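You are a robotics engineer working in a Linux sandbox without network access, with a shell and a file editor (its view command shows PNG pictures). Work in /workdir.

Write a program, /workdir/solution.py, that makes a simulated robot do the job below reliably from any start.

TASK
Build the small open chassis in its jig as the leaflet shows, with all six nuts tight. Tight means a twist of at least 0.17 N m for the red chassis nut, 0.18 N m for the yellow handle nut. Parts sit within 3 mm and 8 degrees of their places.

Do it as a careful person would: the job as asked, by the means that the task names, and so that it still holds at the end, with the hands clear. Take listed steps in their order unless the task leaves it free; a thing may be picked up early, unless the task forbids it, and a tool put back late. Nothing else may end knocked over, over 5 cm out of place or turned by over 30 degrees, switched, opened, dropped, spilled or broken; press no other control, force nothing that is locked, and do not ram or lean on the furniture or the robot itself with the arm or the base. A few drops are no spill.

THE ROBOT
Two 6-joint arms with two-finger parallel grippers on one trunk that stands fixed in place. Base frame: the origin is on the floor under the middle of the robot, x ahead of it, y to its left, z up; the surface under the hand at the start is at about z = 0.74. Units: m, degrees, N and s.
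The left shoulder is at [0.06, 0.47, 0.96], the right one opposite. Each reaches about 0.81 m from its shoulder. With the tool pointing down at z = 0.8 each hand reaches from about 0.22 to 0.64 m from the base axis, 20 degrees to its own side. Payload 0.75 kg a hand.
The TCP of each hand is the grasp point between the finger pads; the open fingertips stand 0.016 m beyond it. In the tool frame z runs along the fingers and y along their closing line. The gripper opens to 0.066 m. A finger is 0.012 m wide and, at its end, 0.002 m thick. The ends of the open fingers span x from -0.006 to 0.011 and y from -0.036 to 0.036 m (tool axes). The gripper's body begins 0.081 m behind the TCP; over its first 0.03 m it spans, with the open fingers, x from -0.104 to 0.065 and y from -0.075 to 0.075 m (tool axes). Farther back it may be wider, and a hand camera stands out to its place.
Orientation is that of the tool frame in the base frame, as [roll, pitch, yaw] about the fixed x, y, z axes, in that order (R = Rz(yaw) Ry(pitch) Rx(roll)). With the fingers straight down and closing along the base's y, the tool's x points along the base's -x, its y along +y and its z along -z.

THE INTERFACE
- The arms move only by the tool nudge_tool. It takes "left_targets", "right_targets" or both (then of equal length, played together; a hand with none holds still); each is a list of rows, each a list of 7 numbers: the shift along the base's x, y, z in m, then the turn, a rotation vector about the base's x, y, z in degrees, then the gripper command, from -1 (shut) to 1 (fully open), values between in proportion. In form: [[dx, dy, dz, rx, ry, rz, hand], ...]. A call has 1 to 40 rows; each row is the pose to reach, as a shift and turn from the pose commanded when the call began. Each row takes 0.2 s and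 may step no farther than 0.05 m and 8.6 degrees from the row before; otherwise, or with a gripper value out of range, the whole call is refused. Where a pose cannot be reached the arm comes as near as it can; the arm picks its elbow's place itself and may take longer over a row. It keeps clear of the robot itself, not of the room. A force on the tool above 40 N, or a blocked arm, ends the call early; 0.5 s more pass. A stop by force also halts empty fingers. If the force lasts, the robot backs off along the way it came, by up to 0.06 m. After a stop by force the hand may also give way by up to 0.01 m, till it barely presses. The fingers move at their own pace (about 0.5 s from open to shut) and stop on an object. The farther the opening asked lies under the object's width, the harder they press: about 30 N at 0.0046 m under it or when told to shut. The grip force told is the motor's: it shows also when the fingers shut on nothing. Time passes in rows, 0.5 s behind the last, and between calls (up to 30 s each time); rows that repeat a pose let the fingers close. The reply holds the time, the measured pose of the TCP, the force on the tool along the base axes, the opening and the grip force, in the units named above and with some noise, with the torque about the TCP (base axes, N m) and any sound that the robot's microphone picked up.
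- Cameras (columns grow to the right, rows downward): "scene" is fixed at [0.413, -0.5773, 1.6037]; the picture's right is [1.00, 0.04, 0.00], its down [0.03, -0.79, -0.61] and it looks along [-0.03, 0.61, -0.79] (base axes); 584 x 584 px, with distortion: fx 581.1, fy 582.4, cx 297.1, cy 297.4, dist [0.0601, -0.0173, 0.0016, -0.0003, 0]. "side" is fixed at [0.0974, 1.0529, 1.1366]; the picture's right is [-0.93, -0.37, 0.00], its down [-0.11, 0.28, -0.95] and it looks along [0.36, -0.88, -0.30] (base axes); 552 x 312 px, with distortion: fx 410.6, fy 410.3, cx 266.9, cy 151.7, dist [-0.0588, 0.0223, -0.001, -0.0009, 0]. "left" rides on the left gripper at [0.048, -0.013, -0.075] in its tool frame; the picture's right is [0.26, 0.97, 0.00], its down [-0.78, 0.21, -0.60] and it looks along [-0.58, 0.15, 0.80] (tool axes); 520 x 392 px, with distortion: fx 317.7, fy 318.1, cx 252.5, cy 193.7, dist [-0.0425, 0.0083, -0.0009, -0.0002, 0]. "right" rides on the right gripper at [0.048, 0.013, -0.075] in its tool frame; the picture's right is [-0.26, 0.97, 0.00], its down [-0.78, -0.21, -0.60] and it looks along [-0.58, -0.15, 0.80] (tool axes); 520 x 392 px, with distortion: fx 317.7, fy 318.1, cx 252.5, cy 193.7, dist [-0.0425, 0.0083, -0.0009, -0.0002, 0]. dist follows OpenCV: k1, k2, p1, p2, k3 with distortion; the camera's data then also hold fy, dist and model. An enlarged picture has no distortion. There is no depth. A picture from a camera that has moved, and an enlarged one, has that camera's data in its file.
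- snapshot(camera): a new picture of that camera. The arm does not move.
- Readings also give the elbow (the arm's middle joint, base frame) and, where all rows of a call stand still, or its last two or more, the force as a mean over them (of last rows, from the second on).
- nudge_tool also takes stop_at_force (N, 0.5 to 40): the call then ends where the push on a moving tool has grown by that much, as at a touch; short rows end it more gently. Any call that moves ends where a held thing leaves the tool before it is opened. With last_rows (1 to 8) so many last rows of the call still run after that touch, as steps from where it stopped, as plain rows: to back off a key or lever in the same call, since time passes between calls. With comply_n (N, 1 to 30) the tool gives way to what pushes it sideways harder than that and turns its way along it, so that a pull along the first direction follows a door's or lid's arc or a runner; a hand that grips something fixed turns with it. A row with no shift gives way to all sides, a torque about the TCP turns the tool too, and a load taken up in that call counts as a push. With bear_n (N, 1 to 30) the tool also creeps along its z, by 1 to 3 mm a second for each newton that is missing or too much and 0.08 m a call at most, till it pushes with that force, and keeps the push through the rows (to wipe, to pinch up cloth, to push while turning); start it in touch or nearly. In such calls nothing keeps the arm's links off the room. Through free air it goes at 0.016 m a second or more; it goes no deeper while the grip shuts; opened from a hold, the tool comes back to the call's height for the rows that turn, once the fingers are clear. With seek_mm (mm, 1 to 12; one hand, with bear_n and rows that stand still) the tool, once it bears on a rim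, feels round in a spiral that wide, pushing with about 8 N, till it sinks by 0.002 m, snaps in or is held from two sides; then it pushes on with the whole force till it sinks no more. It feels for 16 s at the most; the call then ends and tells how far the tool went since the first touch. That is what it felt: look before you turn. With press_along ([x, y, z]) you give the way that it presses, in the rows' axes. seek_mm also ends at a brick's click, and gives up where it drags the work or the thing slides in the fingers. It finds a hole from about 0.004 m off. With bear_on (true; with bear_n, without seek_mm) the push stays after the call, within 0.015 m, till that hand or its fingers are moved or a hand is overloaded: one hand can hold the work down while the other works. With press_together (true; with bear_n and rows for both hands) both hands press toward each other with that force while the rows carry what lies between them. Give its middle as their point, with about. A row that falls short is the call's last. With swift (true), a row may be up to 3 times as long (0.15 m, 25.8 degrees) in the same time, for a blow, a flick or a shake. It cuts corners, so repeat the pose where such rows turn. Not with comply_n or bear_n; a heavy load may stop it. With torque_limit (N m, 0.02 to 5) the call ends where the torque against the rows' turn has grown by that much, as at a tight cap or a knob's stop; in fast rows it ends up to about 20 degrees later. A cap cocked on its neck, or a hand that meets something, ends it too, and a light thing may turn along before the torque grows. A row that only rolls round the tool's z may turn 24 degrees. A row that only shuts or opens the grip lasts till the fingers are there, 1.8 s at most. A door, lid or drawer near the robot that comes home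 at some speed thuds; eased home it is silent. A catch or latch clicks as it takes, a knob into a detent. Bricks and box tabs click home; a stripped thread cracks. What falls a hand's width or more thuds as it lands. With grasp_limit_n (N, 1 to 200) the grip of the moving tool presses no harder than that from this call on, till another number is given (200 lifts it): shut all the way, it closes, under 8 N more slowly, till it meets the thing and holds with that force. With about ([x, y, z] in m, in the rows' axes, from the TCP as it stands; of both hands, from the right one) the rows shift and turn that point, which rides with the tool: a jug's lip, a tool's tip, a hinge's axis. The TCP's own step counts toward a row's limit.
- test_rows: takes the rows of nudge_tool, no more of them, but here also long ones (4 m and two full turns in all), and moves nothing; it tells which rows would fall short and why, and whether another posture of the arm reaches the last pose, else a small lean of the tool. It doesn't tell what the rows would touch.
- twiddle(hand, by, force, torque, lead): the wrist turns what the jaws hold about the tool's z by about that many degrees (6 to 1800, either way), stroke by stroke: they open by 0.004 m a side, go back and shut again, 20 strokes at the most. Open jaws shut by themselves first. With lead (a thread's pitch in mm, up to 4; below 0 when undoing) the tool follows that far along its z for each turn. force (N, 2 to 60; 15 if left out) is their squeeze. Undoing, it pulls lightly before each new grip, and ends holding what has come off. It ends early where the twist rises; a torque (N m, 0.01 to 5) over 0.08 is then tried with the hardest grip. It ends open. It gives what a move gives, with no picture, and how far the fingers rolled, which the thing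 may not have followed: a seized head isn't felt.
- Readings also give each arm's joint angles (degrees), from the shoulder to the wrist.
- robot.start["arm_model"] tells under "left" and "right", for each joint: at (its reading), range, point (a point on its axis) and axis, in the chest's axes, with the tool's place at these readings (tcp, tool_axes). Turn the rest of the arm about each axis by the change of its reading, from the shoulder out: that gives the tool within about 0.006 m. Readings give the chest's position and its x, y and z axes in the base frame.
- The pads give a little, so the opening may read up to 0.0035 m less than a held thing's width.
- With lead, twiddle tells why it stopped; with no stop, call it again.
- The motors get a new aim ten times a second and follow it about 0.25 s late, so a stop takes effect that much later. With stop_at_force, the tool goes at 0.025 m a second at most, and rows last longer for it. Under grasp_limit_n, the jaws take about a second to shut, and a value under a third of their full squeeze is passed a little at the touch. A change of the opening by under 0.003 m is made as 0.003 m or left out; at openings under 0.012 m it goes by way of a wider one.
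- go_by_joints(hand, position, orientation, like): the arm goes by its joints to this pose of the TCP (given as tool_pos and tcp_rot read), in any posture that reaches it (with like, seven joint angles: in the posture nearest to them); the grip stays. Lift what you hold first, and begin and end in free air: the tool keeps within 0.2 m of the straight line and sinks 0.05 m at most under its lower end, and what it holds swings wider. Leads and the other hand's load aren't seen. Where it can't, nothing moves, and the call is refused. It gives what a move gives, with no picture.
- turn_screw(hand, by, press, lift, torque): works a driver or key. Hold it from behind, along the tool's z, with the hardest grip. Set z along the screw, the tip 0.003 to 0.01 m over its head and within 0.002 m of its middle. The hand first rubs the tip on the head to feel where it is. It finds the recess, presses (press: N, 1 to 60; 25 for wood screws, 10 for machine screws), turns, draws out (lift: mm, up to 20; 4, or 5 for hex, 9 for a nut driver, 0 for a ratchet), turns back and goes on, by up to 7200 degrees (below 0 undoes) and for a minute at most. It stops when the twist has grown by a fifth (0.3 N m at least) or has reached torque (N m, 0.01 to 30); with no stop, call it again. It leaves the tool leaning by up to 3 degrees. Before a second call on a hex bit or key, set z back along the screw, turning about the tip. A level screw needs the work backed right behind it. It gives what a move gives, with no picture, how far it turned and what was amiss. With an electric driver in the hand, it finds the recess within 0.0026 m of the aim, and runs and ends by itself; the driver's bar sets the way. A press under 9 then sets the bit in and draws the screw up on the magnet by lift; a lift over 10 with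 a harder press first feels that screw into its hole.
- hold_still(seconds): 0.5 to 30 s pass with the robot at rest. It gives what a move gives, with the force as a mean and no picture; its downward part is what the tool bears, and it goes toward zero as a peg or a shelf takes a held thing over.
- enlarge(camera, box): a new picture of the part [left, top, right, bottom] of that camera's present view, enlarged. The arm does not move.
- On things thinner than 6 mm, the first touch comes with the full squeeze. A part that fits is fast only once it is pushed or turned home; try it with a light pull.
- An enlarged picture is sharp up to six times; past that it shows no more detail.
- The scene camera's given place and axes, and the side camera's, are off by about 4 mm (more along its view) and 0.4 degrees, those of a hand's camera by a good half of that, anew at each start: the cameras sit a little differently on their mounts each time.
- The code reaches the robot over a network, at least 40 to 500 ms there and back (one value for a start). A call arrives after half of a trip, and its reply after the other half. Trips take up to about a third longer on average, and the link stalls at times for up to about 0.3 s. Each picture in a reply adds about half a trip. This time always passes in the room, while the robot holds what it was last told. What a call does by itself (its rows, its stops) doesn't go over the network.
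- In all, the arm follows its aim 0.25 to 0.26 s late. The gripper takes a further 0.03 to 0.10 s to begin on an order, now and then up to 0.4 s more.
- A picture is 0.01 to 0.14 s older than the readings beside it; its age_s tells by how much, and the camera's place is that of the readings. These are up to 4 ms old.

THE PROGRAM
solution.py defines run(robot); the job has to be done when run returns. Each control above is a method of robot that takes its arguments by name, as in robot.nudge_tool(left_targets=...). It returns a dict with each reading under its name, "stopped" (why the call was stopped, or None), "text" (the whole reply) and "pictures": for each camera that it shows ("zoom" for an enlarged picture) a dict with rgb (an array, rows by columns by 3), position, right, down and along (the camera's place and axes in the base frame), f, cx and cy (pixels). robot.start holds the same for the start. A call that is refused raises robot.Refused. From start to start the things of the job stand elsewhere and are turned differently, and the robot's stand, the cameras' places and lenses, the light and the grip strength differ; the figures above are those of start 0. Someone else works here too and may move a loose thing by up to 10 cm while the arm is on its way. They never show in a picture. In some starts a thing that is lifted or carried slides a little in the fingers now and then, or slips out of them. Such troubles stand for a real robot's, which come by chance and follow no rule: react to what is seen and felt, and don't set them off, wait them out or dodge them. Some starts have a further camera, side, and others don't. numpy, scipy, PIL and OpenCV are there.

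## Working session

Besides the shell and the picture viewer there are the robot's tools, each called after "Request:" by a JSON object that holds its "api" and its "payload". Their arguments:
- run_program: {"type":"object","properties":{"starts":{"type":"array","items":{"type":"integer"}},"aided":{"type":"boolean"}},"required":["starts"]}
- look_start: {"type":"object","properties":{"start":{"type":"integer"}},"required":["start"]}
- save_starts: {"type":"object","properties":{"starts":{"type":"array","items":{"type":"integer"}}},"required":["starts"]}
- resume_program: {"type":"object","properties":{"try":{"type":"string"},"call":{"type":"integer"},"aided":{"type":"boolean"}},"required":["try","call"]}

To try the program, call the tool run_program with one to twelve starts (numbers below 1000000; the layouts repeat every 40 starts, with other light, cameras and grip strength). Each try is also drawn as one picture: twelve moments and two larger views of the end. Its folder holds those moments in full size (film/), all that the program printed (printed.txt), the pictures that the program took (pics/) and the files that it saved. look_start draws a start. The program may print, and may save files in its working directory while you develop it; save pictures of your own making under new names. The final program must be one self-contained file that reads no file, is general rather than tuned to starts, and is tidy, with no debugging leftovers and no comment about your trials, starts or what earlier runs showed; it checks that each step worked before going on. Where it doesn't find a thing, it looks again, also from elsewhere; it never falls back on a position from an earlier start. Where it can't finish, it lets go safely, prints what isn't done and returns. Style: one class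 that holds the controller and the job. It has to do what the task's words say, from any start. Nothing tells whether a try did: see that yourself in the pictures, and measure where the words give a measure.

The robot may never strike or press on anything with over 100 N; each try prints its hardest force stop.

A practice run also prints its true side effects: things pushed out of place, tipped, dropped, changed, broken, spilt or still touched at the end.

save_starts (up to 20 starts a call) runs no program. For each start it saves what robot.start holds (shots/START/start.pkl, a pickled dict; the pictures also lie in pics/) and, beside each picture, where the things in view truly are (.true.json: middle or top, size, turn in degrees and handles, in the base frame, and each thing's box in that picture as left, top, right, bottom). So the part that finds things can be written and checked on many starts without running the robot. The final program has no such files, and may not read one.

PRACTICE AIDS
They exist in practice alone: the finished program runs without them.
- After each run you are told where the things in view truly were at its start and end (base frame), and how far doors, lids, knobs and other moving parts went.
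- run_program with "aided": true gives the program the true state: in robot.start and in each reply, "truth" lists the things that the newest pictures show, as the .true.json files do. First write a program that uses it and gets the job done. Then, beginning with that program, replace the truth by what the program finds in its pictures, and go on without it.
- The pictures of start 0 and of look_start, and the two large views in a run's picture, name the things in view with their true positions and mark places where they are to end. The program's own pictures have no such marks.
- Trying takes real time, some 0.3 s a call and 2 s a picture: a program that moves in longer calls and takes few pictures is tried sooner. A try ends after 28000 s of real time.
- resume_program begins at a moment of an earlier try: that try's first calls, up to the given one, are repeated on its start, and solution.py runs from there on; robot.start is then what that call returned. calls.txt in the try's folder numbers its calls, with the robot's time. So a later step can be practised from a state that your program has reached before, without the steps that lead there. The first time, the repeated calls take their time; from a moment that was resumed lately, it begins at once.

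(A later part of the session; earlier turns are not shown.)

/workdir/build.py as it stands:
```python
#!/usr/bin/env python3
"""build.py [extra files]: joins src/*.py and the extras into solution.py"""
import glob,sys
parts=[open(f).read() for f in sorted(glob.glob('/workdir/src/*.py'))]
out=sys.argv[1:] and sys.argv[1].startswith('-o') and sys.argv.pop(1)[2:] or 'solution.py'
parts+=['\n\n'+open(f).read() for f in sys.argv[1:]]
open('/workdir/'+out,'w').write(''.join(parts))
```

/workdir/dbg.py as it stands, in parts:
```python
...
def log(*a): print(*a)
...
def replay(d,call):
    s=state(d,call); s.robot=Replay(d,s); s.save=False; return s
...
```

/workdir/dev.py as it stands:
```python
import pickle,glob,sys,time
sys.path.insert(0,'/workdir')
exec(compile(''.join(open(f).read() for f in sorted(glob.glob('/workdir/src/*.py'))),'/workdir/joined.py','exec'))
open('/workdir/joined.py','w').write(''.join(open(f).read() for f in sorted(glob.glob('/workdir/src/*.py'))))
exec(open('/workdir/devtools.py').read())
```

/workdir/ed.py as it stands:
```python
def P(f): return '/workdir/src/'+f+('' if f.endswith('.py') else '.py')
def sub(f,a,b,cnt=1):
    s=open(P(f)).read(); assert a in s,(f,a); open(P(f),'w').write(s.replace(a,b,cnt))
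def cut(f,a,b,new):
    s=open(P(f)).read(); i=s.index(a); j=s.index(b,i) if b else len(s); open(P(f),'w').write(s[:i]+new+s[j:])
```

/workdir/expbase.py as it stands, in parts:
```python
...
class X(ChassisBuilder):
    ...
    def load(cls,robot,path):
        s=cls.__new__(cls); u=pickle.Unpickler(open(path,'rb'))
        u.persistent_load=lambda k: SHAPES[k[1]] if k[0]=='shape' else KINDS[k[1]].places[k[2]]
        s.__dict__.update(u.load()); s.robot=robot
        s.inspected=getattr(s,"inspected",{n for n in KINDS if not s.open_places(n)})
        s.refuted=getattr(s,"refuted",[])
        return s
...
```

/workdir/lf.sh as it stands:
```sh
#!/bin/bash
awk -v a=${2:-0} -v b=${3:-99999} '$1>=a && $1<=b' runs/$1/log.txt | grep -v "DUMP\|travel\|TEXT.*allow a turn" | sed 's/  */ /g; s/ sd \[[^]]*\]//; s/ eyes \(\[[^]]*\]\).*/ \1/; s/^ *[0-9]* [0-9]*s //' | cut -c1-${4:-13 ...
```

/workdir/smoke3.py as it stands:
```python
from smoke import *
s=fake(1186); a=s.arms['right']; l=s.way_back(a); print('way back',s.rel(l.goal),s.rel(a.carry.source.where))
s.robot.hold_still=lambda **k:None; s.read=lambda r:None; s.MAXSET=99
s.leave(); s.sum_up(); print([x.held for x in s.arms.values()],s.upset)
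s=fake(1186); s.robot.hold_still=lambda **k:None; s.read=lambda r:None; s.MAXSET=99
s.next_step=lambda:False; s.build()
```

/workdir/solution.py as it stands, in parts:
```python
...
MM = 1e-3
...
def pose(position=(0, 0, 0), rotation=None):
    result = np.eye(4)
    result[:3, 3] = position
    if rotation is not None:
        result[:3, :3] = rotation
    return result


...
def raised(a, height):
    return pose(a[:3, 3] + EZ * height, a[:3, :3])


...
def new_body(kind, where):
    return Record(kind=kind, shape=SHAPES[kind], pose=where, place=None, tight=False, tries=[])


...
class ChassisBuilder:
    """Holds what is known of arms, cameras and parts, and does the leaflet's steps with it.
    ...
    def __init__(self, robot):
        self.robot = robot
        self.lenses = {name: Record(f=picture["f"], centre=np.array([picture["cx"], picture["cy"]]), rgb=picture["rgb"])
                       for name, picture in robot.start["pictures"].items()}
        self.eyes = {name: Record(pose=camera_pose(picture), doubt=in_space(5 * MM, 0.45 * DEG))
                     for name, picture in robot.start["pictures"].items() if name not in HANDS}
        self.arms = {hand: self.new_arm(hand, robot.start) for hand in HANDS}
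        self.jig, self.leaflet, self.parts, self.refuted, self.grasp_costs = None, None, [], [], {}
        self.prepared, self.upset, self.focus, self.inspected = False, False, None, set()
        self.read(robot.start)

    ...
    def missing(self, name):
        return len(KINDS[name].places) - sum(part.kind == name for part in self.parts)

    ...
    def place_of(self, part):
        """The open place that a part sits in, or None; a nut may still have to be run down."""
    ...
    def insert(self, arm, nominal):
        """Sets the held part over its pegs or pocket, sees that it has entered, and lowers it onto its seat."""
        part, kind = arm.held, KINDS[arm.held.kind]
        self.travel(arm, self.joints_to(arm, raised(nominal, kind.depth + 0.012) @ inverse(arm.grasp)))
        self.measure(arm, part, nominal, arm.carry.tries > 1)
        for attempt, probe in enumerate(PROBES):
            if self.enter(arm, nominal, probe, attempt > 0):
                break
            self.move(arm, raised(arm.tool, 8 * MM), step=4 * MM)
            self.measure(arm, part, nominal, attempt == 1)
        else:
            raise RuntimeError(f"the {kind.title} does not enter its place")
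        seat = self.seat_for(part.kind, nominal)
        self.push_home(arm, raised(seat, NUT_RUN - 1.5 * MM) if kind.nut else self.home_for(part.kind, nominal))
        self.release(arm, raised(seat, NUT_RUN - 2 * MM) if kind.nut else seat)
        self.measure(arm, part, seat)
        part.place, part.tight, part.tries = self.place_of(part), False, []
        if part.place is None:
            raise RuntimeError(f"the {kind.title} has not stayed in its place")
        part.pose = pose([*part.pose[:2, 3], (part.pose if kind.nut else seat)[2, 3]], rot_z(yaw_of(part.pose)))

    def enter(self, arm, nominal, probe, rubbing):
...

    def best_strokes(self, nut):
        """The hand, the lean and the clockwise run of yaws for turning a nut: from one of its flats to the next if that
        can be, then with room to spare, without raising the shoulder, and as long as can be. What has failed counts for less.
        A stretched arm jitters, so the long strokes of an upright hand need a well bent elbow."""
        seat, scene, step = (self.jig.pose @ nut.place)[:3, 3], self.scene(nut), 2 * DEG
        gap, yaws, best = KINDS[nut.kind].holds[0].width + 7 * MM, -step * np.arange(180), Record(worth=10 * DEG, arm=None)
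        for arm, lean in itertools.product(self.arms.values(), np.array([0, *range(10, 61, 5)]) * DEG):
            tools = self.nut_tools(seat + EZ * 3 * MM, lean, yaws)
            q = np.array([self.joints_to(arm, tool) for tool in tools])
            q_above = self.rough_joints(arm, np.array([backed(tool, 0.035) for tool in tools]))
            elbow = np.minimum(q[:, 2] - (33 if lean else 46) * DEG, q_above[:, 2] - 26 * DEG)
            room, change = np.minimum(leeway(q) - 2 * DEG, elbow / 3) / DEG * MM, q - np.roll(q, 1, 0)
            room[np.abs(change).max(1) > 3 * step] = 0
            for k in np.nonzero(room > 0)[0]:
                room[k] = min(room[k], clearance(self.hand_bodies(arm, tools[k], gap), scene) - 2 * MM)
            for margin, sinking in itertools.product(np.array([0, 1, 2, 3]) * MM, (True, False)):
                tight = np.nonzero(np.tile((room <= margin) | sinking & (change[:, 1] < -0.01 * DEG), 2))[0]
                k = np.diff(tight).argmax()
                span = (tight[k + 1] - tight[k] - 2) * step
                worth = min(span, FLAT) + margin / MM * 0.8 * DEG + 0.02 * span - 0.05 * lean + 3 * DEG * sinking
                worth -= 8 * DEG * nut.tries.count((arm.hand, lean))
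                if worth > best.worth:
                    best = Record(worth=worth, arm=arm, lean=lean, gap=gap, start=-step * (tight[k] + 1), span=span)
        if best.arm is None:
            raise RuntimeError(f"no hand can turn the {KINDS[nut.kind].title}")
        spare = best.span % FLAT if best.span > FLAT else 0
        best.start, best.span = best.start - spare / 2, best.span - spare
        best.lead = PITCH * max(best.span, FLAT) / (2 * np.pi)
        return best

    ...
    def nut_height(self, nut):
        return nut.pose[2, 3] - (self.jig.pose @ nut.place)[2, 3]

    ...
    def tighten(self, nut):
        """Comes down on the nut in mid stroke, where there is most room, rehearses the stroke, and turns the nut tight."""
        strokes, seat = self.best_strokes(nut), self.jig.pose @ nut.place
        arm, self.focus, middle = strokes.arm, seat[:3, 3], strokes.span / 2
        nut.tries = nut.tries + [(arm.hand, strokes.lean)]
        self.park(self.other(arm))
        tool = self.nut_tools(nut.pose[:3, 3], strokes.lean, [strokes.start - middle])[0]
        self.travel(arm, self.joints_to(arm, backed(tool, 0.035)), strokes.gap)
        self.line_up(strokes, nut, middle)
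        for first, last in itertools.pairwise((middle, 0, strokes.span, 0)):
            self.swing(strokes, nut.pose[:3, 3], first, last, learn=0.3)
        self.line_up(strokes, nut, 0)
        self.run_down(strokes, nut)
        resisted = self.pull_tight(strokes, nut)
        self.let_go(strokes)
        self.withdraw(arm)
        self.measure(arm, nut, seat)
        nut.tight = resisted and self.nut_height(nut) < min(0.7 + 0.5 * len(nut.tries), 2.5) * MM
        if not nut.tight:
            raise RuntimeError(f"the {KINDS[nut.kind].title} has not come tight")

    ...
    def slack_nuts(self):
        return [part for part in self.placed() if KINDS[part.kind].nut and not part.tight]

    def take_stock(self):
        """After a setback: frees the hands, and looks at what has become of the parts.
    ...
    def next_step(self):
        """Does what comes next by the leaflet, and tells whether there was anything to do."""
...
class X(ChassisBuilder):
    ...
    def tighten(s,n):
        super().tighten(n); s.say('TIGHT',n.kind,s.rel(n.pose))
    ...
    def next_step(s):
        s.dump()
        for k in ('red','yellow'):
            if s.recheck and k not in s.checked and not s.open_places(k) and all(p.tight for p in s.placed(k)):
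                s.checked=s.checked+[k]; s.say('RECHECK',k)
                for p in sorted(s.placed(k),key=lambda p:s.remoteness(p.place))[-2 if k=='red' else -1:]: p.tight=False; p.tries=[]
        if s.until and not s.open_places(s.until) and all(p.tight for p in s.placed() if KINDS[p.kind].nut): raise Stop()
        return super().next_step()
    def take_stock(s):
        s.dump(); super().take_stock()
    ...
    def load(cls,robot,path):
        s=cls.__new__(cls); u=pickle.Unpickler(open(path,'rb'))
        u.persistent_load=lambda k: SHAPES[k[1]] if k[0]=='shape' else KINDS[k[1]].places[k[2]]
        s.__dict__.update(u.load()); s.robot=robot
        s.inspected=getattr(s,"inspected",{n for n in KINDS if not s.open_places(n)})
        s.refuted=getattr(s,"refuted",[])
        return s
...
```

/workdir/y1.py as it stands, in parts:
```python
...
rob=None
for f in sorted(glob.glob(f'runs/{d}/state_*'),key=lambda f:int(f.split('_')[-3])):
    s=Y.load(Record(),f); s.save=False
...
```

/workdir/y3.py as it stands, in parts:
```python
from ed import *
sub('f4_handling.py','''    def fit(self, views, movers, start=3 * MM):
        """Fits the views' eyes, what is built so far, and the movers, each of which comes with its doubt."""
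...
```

```bash
cd /workdir; ./lf.sh 046_start275 1225 1665 170 | grep -v "^settle\|^wriggled\|^felt\|^carrier\|^handle\|^TEXT\|^STOPPED" | cut -c1-125 | head -110
```

```text
fit108 red m=0.59 n=105 d [0.1 0.4 1.1 -0.0 -0.0 0.0] [0.61, 0.62]
measured red [0.2 0.5 1.7 -0.0 0.8 -0.5] F [17.9 -12.0 -3.6] gap 30.9
PULLED True
fit109 red m=0.66 n=116 d [-0.4 0.7 1.6 -0.3 0.0 -0.6] [0.61, 0.62]
measured red [0.0 0.6 2.7 -0.3 0.8 -1.1] F [2.7 -2.3 -6.2] gap 30.6
SETBACK RuntimeError('the red nut has not come tight') < build:2315 next_step:2456 next_step:2282 tighten:2439 tighten:2206
SURVEY [543.2 125.5 802.6] missing {} 1s
STROKES left lean 15 -63 45
fit110 red m=0.65 n=115 d [-0.6 -0.0 -0.7 0.0 -0.2 0.5] [0.63, 0.57]
measured red [-0.3 0.2 1.7 -0.3 0.7 -0.6] F [3.8 -3.6 3.1] gap 30.6
fit111 red m=0.61 n=107 d [-0.7 1.2 1.0 0.4 -0.5 0.7] [0.59, 0.62]
measured red [-0.3 0.5 2.0 0.1 0.2 0.1] F [14.6 -10.8 -5.1] gap 30.6
fit112 red m=0.60 n=106 d [-0.7 1.0 1.6 -0.1 -0.1 1.0] [0.6, 0.62]
measured red [-0.3 0.6 2.2 0.0 0.1 1.1] F [16.0 -10.8 -3.1] gap 30.6
PULLED True
fit113 red m=0.63 n=111 d [-0.6 1.2 1.7 -0.4 0.5 -0.7] [0.61, 0.6]
measured red [-0.3 0.7 2.7 -0.4 0.5 0.4] F [0.8 -0.8 -6.2] gap 31.3
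SETBACK RuntimeError('the red nut has not come tight') < build:2315 next_step:2456 next_step:2282 tighten:2439 tighten:2206
SURVEY [543.2 125.5 802.6] missing {} 1s
STROKES left lean 20 -64 45
fit114 red m=0.65 n=116 d [-0.1 0.6 -0.7 0.1 0.0 0.4] [0.63, 0.65]
measured red [-0.1 0.4 1.3 -0.3 0.6 0.8] F [3.6 -3.1 2.8] gap 30.9
fit115 red m=0.67 n=118 d [0.2 0.3 -0.2 0.3 -0.4 1.2] [0.61, 0.64]
measured red [0.1 0.3 0.9 -0.0 0.2 2.0] F [16.0 -10.5 -4.2] gap 30.9
PULLED True
fit116 red m=0.63 n=112 d [-0.3 0.8 1.2 -0.4 0.9 -0.7] [0.61, 0.6]
measured red [0.0 0.4 1.5 -0.3 1.0 1.3] F [3.7 -2.8 -6.4] gap 31.3
TIGHT red [60.0 90.4 64.1 0.2 1.1 61.3]
PLAN red right cost 0.2 w 24.0 tip [0.0 0.0 6.4] lean 5 from [46.4 -334.0 -0.0 0.0 0.0 -50.5] to [-60.0 -90.0 62.5 0.0 0.0 0.
fit117 red m=0.62 n=109 d [-0.1 0.6 0.0 -0.0 0.0 1.5] [0.62]
picked gap 21.4 sq 32.9 tips in part [0.4 0.9 7.4]
fit118 red m=0.74 n=89 d [0.2 -0.7 -0.8 -0.8 -0.0 0.1] [0.65, 0.61]
measured red [0.0 0.1 24.8 -0.8 -0.2 0.0] F [1.3 0.8 4.6] gap 21.4
fit119 red m=0.73 n=88 d [0.4 0.0 -0.3 -0.3 -0.2 -0.0] [0.66, 0.6]
measured red [0.8 0.5 16.5 -1.2 -0.3 -0.0] F [-5.8 -6.0 2.3] gap 21.4
fit120 red m=0.73 n=89 d [0.2 0.1 -0.4 0.2 -0.2 0.0] [0.68, 0.59]
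measured red [0.1 -0.3 9.6 -1.4 -0.1 0.0] F [-1.2 -2.0 2.1] gap 21.4
fit121 red m=0.73 n=88 d [-0.2 -0.0 -0.1 0.3 -0.1 -0.0] [0.67, 0.58]
measured red [0.3 -0.7 -0.9 0.1 0.1 0.2] F [14.3 16.4 -3.7] gap 21.4
fit122 red m=0.69 n=236 d [-0.2 -0.1 0.2 -0.2 -0.2 0.6] [0.63, 0.63]
measured red [-0.1 -0.1 6.2 -0.2 -0.2 0.6] F [0.3 1.3 -7.3] gap 30.3
DELIVERED red [-59.9 -90.3 68.7 0.0 0.0 -29.4] True
STROKES right lean 0 -154 315
fit123 red m=0.66 n=207 d [-0.2 0.2 0.3 -0.1 -0.0 1.3] [0.64, 0.61]
measured red [-0.1 -0.0 6.5 -0.1 -0.0 1.8] F [2.0 3.5 4.3] gap 30.3
fit124 red m=0.64 n=113 d [0.4 -0.2 0.2 0.3 -0.4 -1.2] [0.66, 0.61]
measured red [0.2 -0.1 6.6 0.2 -0.4 0.6] F [-0.8 0.9 -5.0] gap 30.3
fit125 red m=0.63 n=110 d [0.1 0.2 0.5 0.1 -0.0 -0.1] [0.65, 0.61]
measured red [0.1 0.0 5.6 0.3 -0.5 0.5] F [2.3 4.4 -5.2] gap 31.3
fit126 red m=0.63 n=110 d [0.3 0.0 -0.0 0.1 -0.2 -0.6] [0.64, 0.62]
measured red [0.2 0.0 4.0 0.4 -0.7 -0.1] F [6.7 6.8 -3.1] gap 30.6
fit127 red m=0.60 n=105 d [0.2 0.0 -0.1 -0.1 -0.0 -0.6] [0.64, 0.62]
measured red [0.2 0.0 2.3 0.2 -0.7 -0.7] F [6.3 7.9 -4.3] gap 30.6
fit128 red m=0.61 n=107 d [0.2 -0.3 -0.1 0.3 0.2 -0.2] [0.63, 0.62]
measured red [0.2 -0.2 1.3 0.5 -0.5 -0.9] F [7.6 8.0 -4.1] gap 30.6
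PULLED True
fit129 red m=0.67 n=223 d [-0.6 0.3 -0.5 -0.4 0.4 -0.2] [0.64, 0.61]
measured red [-0.3 0.1 0.7 0.1 -0.2 -1.1] F [0.9 0.8 -7.1] gap 30.6
TIGHT red [-60.3 -89.9 63.3 0.1 -0.1 -31.1]
PLAN red right cost 3.0 w 24.0 tip [0.0 0.0 9.2] lean 40 from [-31.0 -423.2 -0.0 0.0 0.0 -50.7] to [-60.0 90.0 62.5 0.0 0.0 0
fit130 red m=0.69 n=124 d [0.8 0.7 0.0 0.0 0.0 -1.3] [0.69]
picked gap 21.1 sq 32.6 tips in part [-0.8 0.1 9.7]
fit131 red m=0.72 n=167 d [0.9 1.7 -1.0 -1.6 1.4 -0.0] [0.56, 0.65]
measured red [1.4 2.6 27.2 -1.2 1.0 -0.2] F [2.2 3.5 4.5] gap 21.1
fit132 red m=0.74 n=176 d [0.1 -0.5 -0.7 -0.5 0.2 0.1] [0.53, 0.65]
measured red [0.6 0.4 18.4 -0.5 0.7 -0.3] F [1.9 3.7 -3.1] gap 21.1
fit133 red m=0.74 n=172 d [-0.0 -0.0 0.1 -0.1 0.1 -0.0] [0.58, 0.65]
measured red [-0.6 0.4 11.5 -1.1 1.0 -0.3] F [-4.4 -6.5 2.5] gap 21.1
fit134 red m=0.74 n=173 d [0.2 0.1 -0.3 0.2 -0.0 -0.0] [0.58, 0.65]
measured red [-0.7 -0.3 8.3 -1.1 1.1 -0.3] F [-2.1 -2.4 3.3] gap 21.1
fit135 red m=0.74 n=173 d [0.0 -0.2 -0.0 -0.4 0.0 -0.1] [0.58, 0.64]
measured red [0.3 0.4 -0.7 -0.3 -0.0 -0.1] F [12.2 19.0 -4.2] gap 21.1
fit136 red m=0.73 n=258 d [0.1 0.0 -0.0 -0.1 -0.4 -0.3] [0.57, 0.64]
measured red [0.0 0.0 6.0 -0.1 -0.4 -0.3] F [11.3 17.0 -5.0] gap 30.3
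DELIVERED red [-59.9 90.1 68.5 -0.0 0.0 59.7] True
STROKES left lean 0 -248 315
fit137 red m=0.65 n=112 d [0.1 -0.2 1.3 0.9 0.1 0.7] [0.62, 0.65]
measured red [0.1 -0.1 7.3 0.9 0.1 0.5] F [0.7 0.0 4.2] gap 31.3
fit138 red m=0.66 n=114 d [0.3 -0.4 0.4 -0.8 -0.2 -0.0] [0.65, 0.66]
measured red [0.2 -0.2 7.5 0.0 -0.1 0.5] F [5.1 -6.1 -4.6] gap 31.3
fit139 red m=0.66 n=114 d [-0.2 -0.1 -0.2 -0.2 -0.1 0.2] [0.62, 0.68]
measured red [0.0 -0.2 5.9 -0.1 -0.1 0.7] F [10.2 -9.2 -3.5] gap 30.9
fit140 red m=0.67 n=117 d [0.1 -0.1 -0.2 0.0 -0.1 0.3] [0.65, 0.66]
measured red [0.0 -0.2 4.2 -0.1 -0.2 1.0] F [8.4 -8.2 -4.6] gap 30.9
fit141 red m=0.65 n=114 d [-0.1 -0.3 -0.2 -0.1 -0.3 -0.1] [0.63, 0.67]
measured red [-0.1 -0.2 2.5 -0.2 -0.5 0.8] F [4.2 -4.8 -4.6] gap 30.6
SETBACK RuntimeError('stopped in row 17 (left hand): the held thing left the tool; the commanded pose is now the measured one
SURVEY [423.2 125.4 802.6] missing {} 7s
STROKES left lean 0 -246 315
fit142 red m=0.64 n=110 d [-0.9 0.5 2.6 0.5 0.7 0.3] [0.61, 0.64]
measured red [-0.1 -0.0 2.3 0.4 -0.0 0.4] F [-4.9 5.9 1.0] gap 30.9
fit143 red m=0.65 n=110 d [0.2 -0.3 -0.6 -0.4 0.4 -0.0] [0.64, 0.67]
measured red [0.1 -0.2 1.6 -0.0 0.4 0.4] F [4.1 -4.8 -0.3] gap 30.9
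SETBACK RuntimeError('stopped in row 21 (left hand): the held thing left the tool; the commanded pose is now the measured one
SURVEY [423.2 125.4 802.6] missing {} 7s
STROKES left lean 0 -246 315
fit144 red m=0.64 n=111 d [-1.0 0.5 2.5 1.1 0.7 1.0] [0.61, 0.65]
measured red [-0.1 0.1 2.4 0.4 -0.1 6.0] F [-3.8 3.7 1.8] gap 30.9
fit145 red m=0.63 n=111 d [0.3 -0.4 -0.7 -0.6 0.5 0.1] [0.63, 0.67]
measured red [0.1 -0.2 1.6 -0.2 0.4 6.1] F [-1.2 1.4 1.6] gap 30.9
SETBACK RuntimeError('the fingers have slipped off the red nut') < build:2315 next_step:2456 next_step:2282 tighten:2439 tigh
SURVEY [423.2 125.4 802.6] missing {} 7s
STROKES left lean 0 -246 315
fit146 red m=0.63 n=108 d [-0.7 0.2 1.9 0.2 1.3 0.6] [0.61, 0.65]
measured red [-0.0 0.0 2.0 0.4 0.0 -1.0] F [0.4 -1.4 2.7] gap 30.3
fit147 red m=0.63 n=107 d [0.5 -0.3 -0.2 -0.2 -0.0 0.2] [0.63, 0.67]
measured red [0.2 -0.1 1.6 0.2 0.0 -0.8] F [0.9 -0.6 -2.0] gap 30.3
SETBACK RuntimeError('stopped in row 21 (left hand): the held thing left the tool; the commanded pose is now the measured one
SURVEY [423.2 125.4 802.6] missing {} 7s
STROKES left lean 0 -246 315
```

```bash
cd /workdir && awk '$1>=1526 && $1<=1960' runs/046_start275/log.txt | grep "SETBACK\|SURVEY\|PLAN\|STROKES\|red\*\|picked\|DELIV" | sed 's/  */ /g' | python3 -c "
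import sys,re
for l in sys.stdin:
    if 'red*' in l: print('    ',' '.join(re.findall(r'(?:red\*?|cross\*?|yellow)\[.*?\]',l)).replace('.0 ',' '))
    else: print(l.strip()[:150])
" | head -60; sed -n 40,60p src/f1_motion.py
```

```text
1528 3000s SETBACK RuntimeError('stopped in row 17 (left hand): the held thing left the tool; the commanded pose is now the measured one') < build:231
1539 3022s SURVEY [423.2 125.4 802.6] missing {} 7s
     yellow[-148.8 -341.8 -0 0.0] yellow[-180.9 -125.4 -0 0.0] cross*[0.7 -89.6 42.6 0.0] cross*[0.1 90 42.6 0.0] red*[59.7 -90.3 63.1 0.2] red*[59 90.6 64.1 1.1] red*[-60.3 -89.9 63.3 0.2] red*[-59.3 89.5 62.4 0.8]
1540 3028s STROKES left lean 0 -246 315
1552 3062s SETBACK RuntimeError('stopped in row 21 (left hand): the held thing left the tool; the commanded pose is now the measured one') < build:231
1563 3085s SURVEY [423.2 125.4 802.6] missing {} 7s
     yellow[-148.8 -341.8 -0 0.0] yellow[-180.9 -125.4 -0 0.0] cross*[0.7 -89.6 42.6 0.0] cross*[0.5 89.9 42.6 0.0] red*[59.7 -90.3 63.1 0.2] red*[59 90.6 64.1 1.1] red*[-60.3 -89.9 63.3 0.2] red*[-59.3 89.6 62.6 1.1]
1564 3091s STROKES left lean 0 -246 315
1576 3125s SETBACK RuntimeError('the fingers have slipped off the red nut') < build:2315 next_step:2456 next_step:2282 tighten:2439 tighten:2199 run_d
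1586 3148s SURVEY [423.2 125.4 802.6] missing {} 7s
     yellow[-148.8 -341.8 -0 0.0] yellow[-180.9 -125.4 -0 0.0] cross*[0.7 -89.6 42.6 0.0] cross*[0.5 90 42.6 0.0] red*[59.7 -90.3 63.1 0.2] red*[59 90.6 64.1 1.1] red*[-60.3 -89.9 63.3 0.2] red*[-59.3 89.9 62.7 1.2]
1587 3154s STROKES left lean 0 -246 315
1599 3189s SETBACK RuntimeError('stopped in row 21 (left hand): the held thing left the tool; the commanded pose is now the measured one') < build:231
1610 3212s SURVEY [423.2 125.4 802.6] missing {} 7s
     yellow[-148.8 -341.8 -0 0.0] yellow[-180.9 -125.4 -0 0.0] cross*[0.7 -89.6 42.6 0.0] cross*[0.7 90 42.6 0.0] red*[59.7 -90.3 63.1 0.2] red*[59 90.6 64.1 1.1] red*[-60.3 -89.9 63.3 0.2] red*[-59.5 89.9 62.5 0.7]
1611 3218s STROKES left lean 0 -246 315
1623 3252s SETBACK RuntimeError('stopped in row 21 (left hand): the held thing left the tool; the commanded pose is now the measured one') < build:231
1644 3309s SURVEY [423.2 125.4 802.6] missing {} 20s
     yellow[-148.8 -341.8 -0 0.0] yellow[-180.9 -125.4 -0 0.0] cross*[0.7 -89.6 42.6 0.0] cross*[0.7 90 42.6 0.0] red*[59.7 -90.3 63.1 0.2] red*[59 90.6 64.1 1.1] red*[-60.3 -89.9 63.3 0.2] red*[-59.8 89.9 62.7 0.5]
1645 3320s STROKES left lean 0 -246 315
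1660 3368s SETBACK RuntimeError('stopped in row 6 (left hand): the held thing left the tool; the commanded pose is now the measured one') < build:2315
1680 3426s SURVEY [423.2 125.4 802.6] missing {} 20s
     yellow[-148.8 -341.8 -0 0.0] yellow[-180.9 -125.4 -0 0.0] cross*[0.7 -89.6 42.6 0.0] cross*[0.7 90 42.6 0.0] red*[59.7 -90.3 63.1 0.2] red*[59 90.6 64.1 1.1] red*[-60.3 -89.9 63.3 0.2] red*[-59.7 89.8 62.7 1.0]
1681 3436s STROKES left lean 0 -246 315
1696 3488s SETBACK RuntimeError('stopped in row 17 (left hand): the held thing left the tool; the commanded pose is now the measured one') < build:231
1722 3573s SURVEY [423.2 125.4 802.6] missing {} 36s
     yellow[-148.8 -341.8 -0 0.0] yellow[-180.9 -125.4 -0 0.0] cross*[0.7 -89.6 42.6 0.0] cross*[0.7 89.9 42.6 0.0] red*[59.7 -90.3 63.1 0.2] red*[59 90.6 64.1 1.1] red*[-60.3 -89.9 63.3 0.2] red*[-59.8 90 62.8 0.7]
1723 3583s STROKES left lean 0 -246 315
1737 3628s SETBACK RuntimeError('stopped in row 11 (left hand): the held thing left the tool; the commanded pose is now the measured one') < build:231
1767 3744s SURVEY [423.2 125.4 802.6] missing {} 52s
     yellow[-148.8 -341.8 -0 0.0] yellow[-180.9 -125.4 -0 0.0] cross*[0.7 -89.6 42.6 0.0] cross*[0.6 90 42.6 0.0] red*[59.7 -90.3 63.1 0.2] red*[59 90.6 64.1 1.1] red*[-60.3 -89.9 63.3 0.2] red*[-59.5 89.5 62.1 0.3]
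1768 3756s STROKES left lean 0 -246 315
1782 3800s SETBACK RuntimeError('stopped in row 7 (left hand): the held thing left the tool; the commanded pose is now the measured one') < build:2315
1826 4010s SURVEY [423.2 125.4 802.6] missing {} 94s
     yellow[-148.8 -341.8 -0 0.0] yellow[-180.9 -125.4 -0 0.0] cross*[0.7 -89.6 42.6 0.0] cross*[0.7 90 42.6 0.0] red*[59.7 -90.3 63.1 0.2] red*[59 90.6 64.1 1.1] red*[-60.3 -89.9 63.3 0.2] red*[-59.5 89.7 62.3 0.5]
1827 4026s STROKES left lean 0 -246 315
1839 4060s SETBACK RuntimeError('stopped in row 11 (left hand): the held thing left the tool; the commanded pose is now the measured one') < build:231
1869 4164s SURVEY [423.2 125.4 802.6] missing {} 47s
     yellow[-148.8 -341.8 -0 0.0] yellow[-180.9 -125.4 -0 0.0] cross*[0.7 -89.6 42.6 0.0] cross*[0.7 89.9 42.6 0.0] red*[59.7 -90.3 63.1 0.2] red*[59 90.6 64.1 1.1] red*[-60.3 -89.9 63.3 0.2] red[-66.5 97 77.5 0.0]
1870 4177s PLAN red left cost 0.1 w 24.0 tip [0.0 0.0 6.0] lean 0 from [-66.5 97.0 77.5 -0.0 0.0 -14.5] to [-60.0 90.0 62.5 0.0 0.0 0.0] 0.0s
1873 4183s SETBACK RuntimeError('the red nut is not where it was') < build:2315 next_step:2456 next_step:2290 pick:2417 pick:1929 confirm:1830
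1899 4288s SURVEY [416.7 132.5 826.6] missing {} 40s
     yellow[-148.8 -341.8 -0 0.0] yellow[-180.9 -125.4 -0 0.0] cross*[0.7 -89.6 42.6 0.0] cross*[0.7 89.9 42.6 0.0] red*[59.7 -90.3 63.1 0.2] red*[59 90.6 64.1 1.1] red*[-60.3 -89.9 63.3 0.2] red[-66.5 96.9 77.5 0.0]
1900 4299s PLAN red left cost 0.4 w 24.0 tip [0.0 0.0 7.3] lean 15 from [-66.5 96.9 77.5 0.0 0.0 -29.0] to [-60.0 90.0 62.5 0.0 0.0 0.0] 0.0s
1904 4314s SETBACK RuntimeError('the red nut is not where it was') < build:2315 next_step:2456 next_step:2290 pick:2417 pick:1929 confirm:1830
1949 4561s SURVEY [416.8 132.4 826.6] missing {} 132s
     yellow[-148.8 -341.8 -0 0.0] yellow[-180.9 -125.4 -0 0.0] cross*[0.7 -89.6 42.6 0.0] cross*[0.7 89.9 42.6 0.0] red*[59.7 -90.3 63.1 0.2] red*[59 90.6 64.1 1.1] red*[-60.3 -89.9 63.3 0.2] red*[-59.7 90.1 62.6 0.8]

    def call(self, name, **arguments):
        reply = getattr(self.robot, name)(**arguments)
        self.read(reply)
        if reply["stopped"]:
            for arm in self.arms.values():
                arm.sure = False
            raise RuntimeError(reply["stopped"])
        for arm in self.arms.values():
            if arm.held and not self.holds(arm):
                raise RuntimeError(f"the {KINDS[arm.held.kind].title} has left the {arm.hand} hand")
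        return reply

    @staticmethod
    def holds(arm):
        return arm.gap > 0.5 * arm.carry.width - 1.5 * MM

    def read(self, reply):
        for hand, arm in self.arms.items():
            turn = Rotation.from_euler("xyz", reply[hand + "_tcp_rot"], degrees=True).as_matrix()
            told = inverse(arm.shoulder) @ pose(reply[hand + "_tool_pos"], turn)
```

```bash
cd /workdir && python3 - <<'EOF'
from ed import *
sub('c_parts','place=None, tight=False, tries=[])','place=None, tight=False)')
sub('f4_handling','part.place, part.tight, part.tries = self.place_of(part), False, []','part.place, part.tight = self.place_of(part), False')
sub('f4_handling','''has not stayed in its place")
''','''has not stayed in its place")
        self.tries(part).clear()
''')
sub('f1_motion','self.prepared, self.upset, self.focus, self.inspected = False, False, None, set()','self.prepared, self.upset, self.focus, self.inspected, self.turnings = False, False, None, set(), {}')
sub('f5_nuts','''    def best_strokes(self, nut):
''','''    def tries(self, nut):
        """The hands and leans with which the nut in this place has been turned so far."""
        return self.turnings.setdefault(id(nut.place), [])

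    def best_strokes(self, nut):
''')
sub('f5_nuts','nut.tries = nut.tries + [(arm.hand, strokes.lean)]','self.tries(nut).append((arm.hand, strokes.lean))')
sub('f5_nuts','nut.tries','self.tries(nut)',10)
sub('f5_nuts','len(self.tries(nut)), 2.5) * MM','len(self.tries(nut)), 3) * MM')
EOF
grep -n "tries" src/*.py | grep -v "carry\|f2_seeing" | cut -c1-170
sed -i 's/        s.refuted=getattr(s,"refuted",\[\])/        s.refuted=getattr(s,"refuted",[]); s.turnings={}/' expbase.py
export OMP_NUM_THREADS=1; (timeout 150 python3 smoke.py > sm1.txt 2>&1) & (timeout 150 python3 smoke3.py > sm3.txt 2>&1); wait; grep -c Traceback sm1.txt sm3.txt; grep -c "STROKES" sm1.txt sm3.txt; grep "Error" sm1.txt sm3.txt | grep -v RuntimeError | head -5 | cut -c1-200; grep -c "PULLED\|DELIVERED" sm1.txt sm3.txt
python3 build.py && python3 -c "import solution" && python3 -m pyflakes solution.py; awk 'length>130' solution.py | wc -l; diff solution_042.py solution.py | cut -c1-150
```

```text
src/f1_motion.py:190:        Every move misses by about half a millimetre, so it tries till one is good, and keeps the elbow from straightening."""
src/f3_planning.py:94:                              width=source.grasps.widths[grasp], take=source.known[hand, grasp][1], tries=0)
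src/f4_handling.py:141:        Where it is not found at once, or if asked to be thorough, it also tries slips in the fingers.
src/f4_handling.py:282:        self.tries(part).clear()
src/f5_nuts.py:10:    def tries(self, nut):
src/f5_nuts.py:34:                worth -= 8 * DEG * self.tries(nut).count((arm.hand, lean))
src/f5_nuts.py:77:            count = int(min(height - 0.6 * len(self.tries(nut)) * MM, 2 * MM) / strokes.lead)
src/f5_nuts.py:131:        self.tries(nut).append((arm.hand, strokes.lean))
src/f5_nuts.py:144:        nut.tight = resisted and self.nut_height(nut) < min(0.7 + 0.5 * len(self.tries(nut)), 3) * MM
sm1.txt:0
sm3.txt:0
sm1.txt:0
sm3.txt:0
sm1.txt:0
sm3.txt:0
0
346c346
<     return Record(kind=kind, shape=SHAPES[kind], pose=where, place=None, tight=False, tries=[])
---
>     return Record(kind=kind, shape=SHAPES[kind], pose=where, place=None, tight=False)
1002c1002
<         self.prepared, self.upset, self.focus, self.inspected = False, False, None, set()
---
>         self.prepared, self.upset, self.focus, self.inspected, self.turnings = False, False, None, set(), {}
1404c1404
<             if (norm(off[:2, 3]) < 4.5 * MM and -SEATED < off[2, 3] < (NUT_RUN + MM if kind.nut else SEATED)
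---
>             if (norm(off[:2, 3]) < 4.5 * MM and -SEATED < off[2, 3] < (kind.depth - ENTERED if kind.nut else SEATED)
1788a1789,1794
>     def within_play(self, part):
>         """A placed part's pose as last measured, but no farther from its place than its pocket or its pegs allow."""
>         place, play = self.jig.pose @ part.place, np.repeat([MM, MM / max(KINDS[part.kind].lever, 15 * MM)], 3)
>         off = np.r_[(part.pose - place)[:2, 3], 0, 0, 0, wrap(yaw_of(part.pose) - yaw_of(place), np.pi / 2)]
>         return moved(part.pose, np.clip(off, -play, play) - off)
> 
1791a1798,1799
>         for part in built:
>             part.pose = self.within_play(part)
1871c1879,1880
<         Where it is not found at once, or if asked to be thorough, it also tries slips in the fingers."""
---
>         Where it is not found at once, or if asked to be thorough, it also tries slips in the fingers.
>         A nut that is let go is on its stud, which helps to tell how far off it is if only one camera sees it."""
1880a1890,1892
>         if KINDS[part.kind].nut and not arm.held:
>             gain = part.covariance[:3, :2] @ inverse(part.covariance[:2, :2] + np.eye(2) * (0.25 * MM) ** 2)
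>             part.pose = pose(gain @ (goal - part.pose)[:2, 3]) @ part.pose
2005c2017
<         part.place, part.tight, part.tries = self.place_of(part), False, []
---
>         part.place, part.tight = self.place_of(part), False
2007a2020
>         self.tries(part).clear()
2031c2044,2045
<         """Slides the held part down its pegs; where it catches, it is wriggled and pressed ever harder."""
---
>         """Slides the held part down its pegs; where it catches, it is wriggled and pressed ever harder.
>         A nut that goes no farther may have caught its thread, so it stays there to be turned."""
2042c2056,2057
<         raise RuntimeError(f"the {kind.title} does not go down onto its seat")
---
>         if not kind.nut:
>             raise RuntimeError(f"the {kind.title} does not go down onto its seat")
2059a2075,2078
>     def tries(self, nut):
>         """The hands and leans with which the nut in this place has been turned so far."""
>         return self.turnings.setdefault(id(nut.place), [])
> 
2080c2099
<                 worth -= 8 * DEG * nut.tries.count((arm.hand, lean))
---
>                 worth -= 8 * DEG * self.tries(nut).count((arm.hand, lean))
2123c2142
<             count = int(min(height - 0.6 * len(nut.tries) * MM, 2 * MM) / strokes.lead)
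---
>             count = int(min(height - 0.6 * len(self.tries(nut)) * MM, 2 * MM) / strokes.lead)
2177c2196
<         nut.tries = nut.tries + [(arm.hand, strokes.lean)]
---
>         self.tries(nut).append((arm.hand, strokes.lean))
2190c2209
<         nut.tight = resisted and self.nut_height(nut) < min(0.7 + 0.5 * len(nut.tries), 2.5) * MM
---
>         nut.tight = resisted and self.nut_height(nut) < min(0.7 + 0.5 * len(self.tries(nut)), 3) * MM
2242c2261,2262
<         """After a setback: frees the hands, and looks at what has become of the parts."""
---
>         """After a setback: frees the hands, and looks at what has become of the parts.
>         A nut that seemed loose on the jig is looked for anew, since it must not be pulled at if it is on its thread."""
2244a2265,2267
>             for part in self.loose():
>                 if KINDS[part.kind].nut and self.over_jig(core_of(part)):
>                     self.forget(part)
python3.13: No module named pyflakes
```

```bash
cd /workdir && cat > y4.py <<'EOF'
from dbg import *
import dbg
d='046_start247'
F=sorted(glob.glob(f'runs/{d}/state_*'),key=lambda f:int(f.split('_')[-3]))
out=[]; dbg.log=lambda *a: out.append(' '.join(map(str,a)))
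s=replay(d,F[1].split('_')[-3]); s.dump=lambda: None; s.next_step(); print(out[-1], s.turnings)
for f in F:
    s=X.load(Record(),f)
    if s.slack_nuts(): break
s.save=False
nut=s.slack_nuts()[0]
def measure(arm,part,goal,thorough=False): part.pose=raised(part.pose,-min(s.nut_height(part),1*MM))
def follow(arm,path,**k): arm.torque=np.array([0,0,0.5*(arm.grip==-1)])
def set_gap(arm,gap,**k): arm.grip=-1 if gap==0 else 0; arm.gap=max(gap,22*MM)
s.measure,s.follow,s.set_gap=measure,follow,set_gap
s.travel=s.park=s.close_in=s.play=s.withdraw=lambda *a,**k: None
s.tighten(nut); print(out[-1],nut.tight,s.turnings)
s.tighten(nut); print(out[-1],nut.tight,s.turnings)
s.free_hands=lambda: nut.pose[:3,3]; s.survey=lambda f: print('survey',s.missing('red'))
nut.place=None; ChassisBuilder.take_stock(s)
EOF
OMP_NUM_THREADS=1 timeout 100 python3 y4.py 2>&1 | tail -8 | cut -c1-200; tail -2 solution.py; grep -c "log(" solution.py
```

```text
 109   234s DELIVERED foot [60.5 89.6 8.2 0.0 -0.0 0.9] True {139733895914448: []}
 576   912s TIGHT red [60.3 89.7 62.5 0.0 -0.0 30.0] True {139733895921552: [('left', np.float64(0.7853981633974483))]}
 576   912s TIGHT red [60.3 89.7 62.5 0.0 -0.0 30.0] True {139733895921552: [('left', np.float64(0.7853981633974483)), ('left', np.float64(0.8726646259971648))]}
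survey 1
def run(robot):
    ChassisBuilder(robot).build()
0
```

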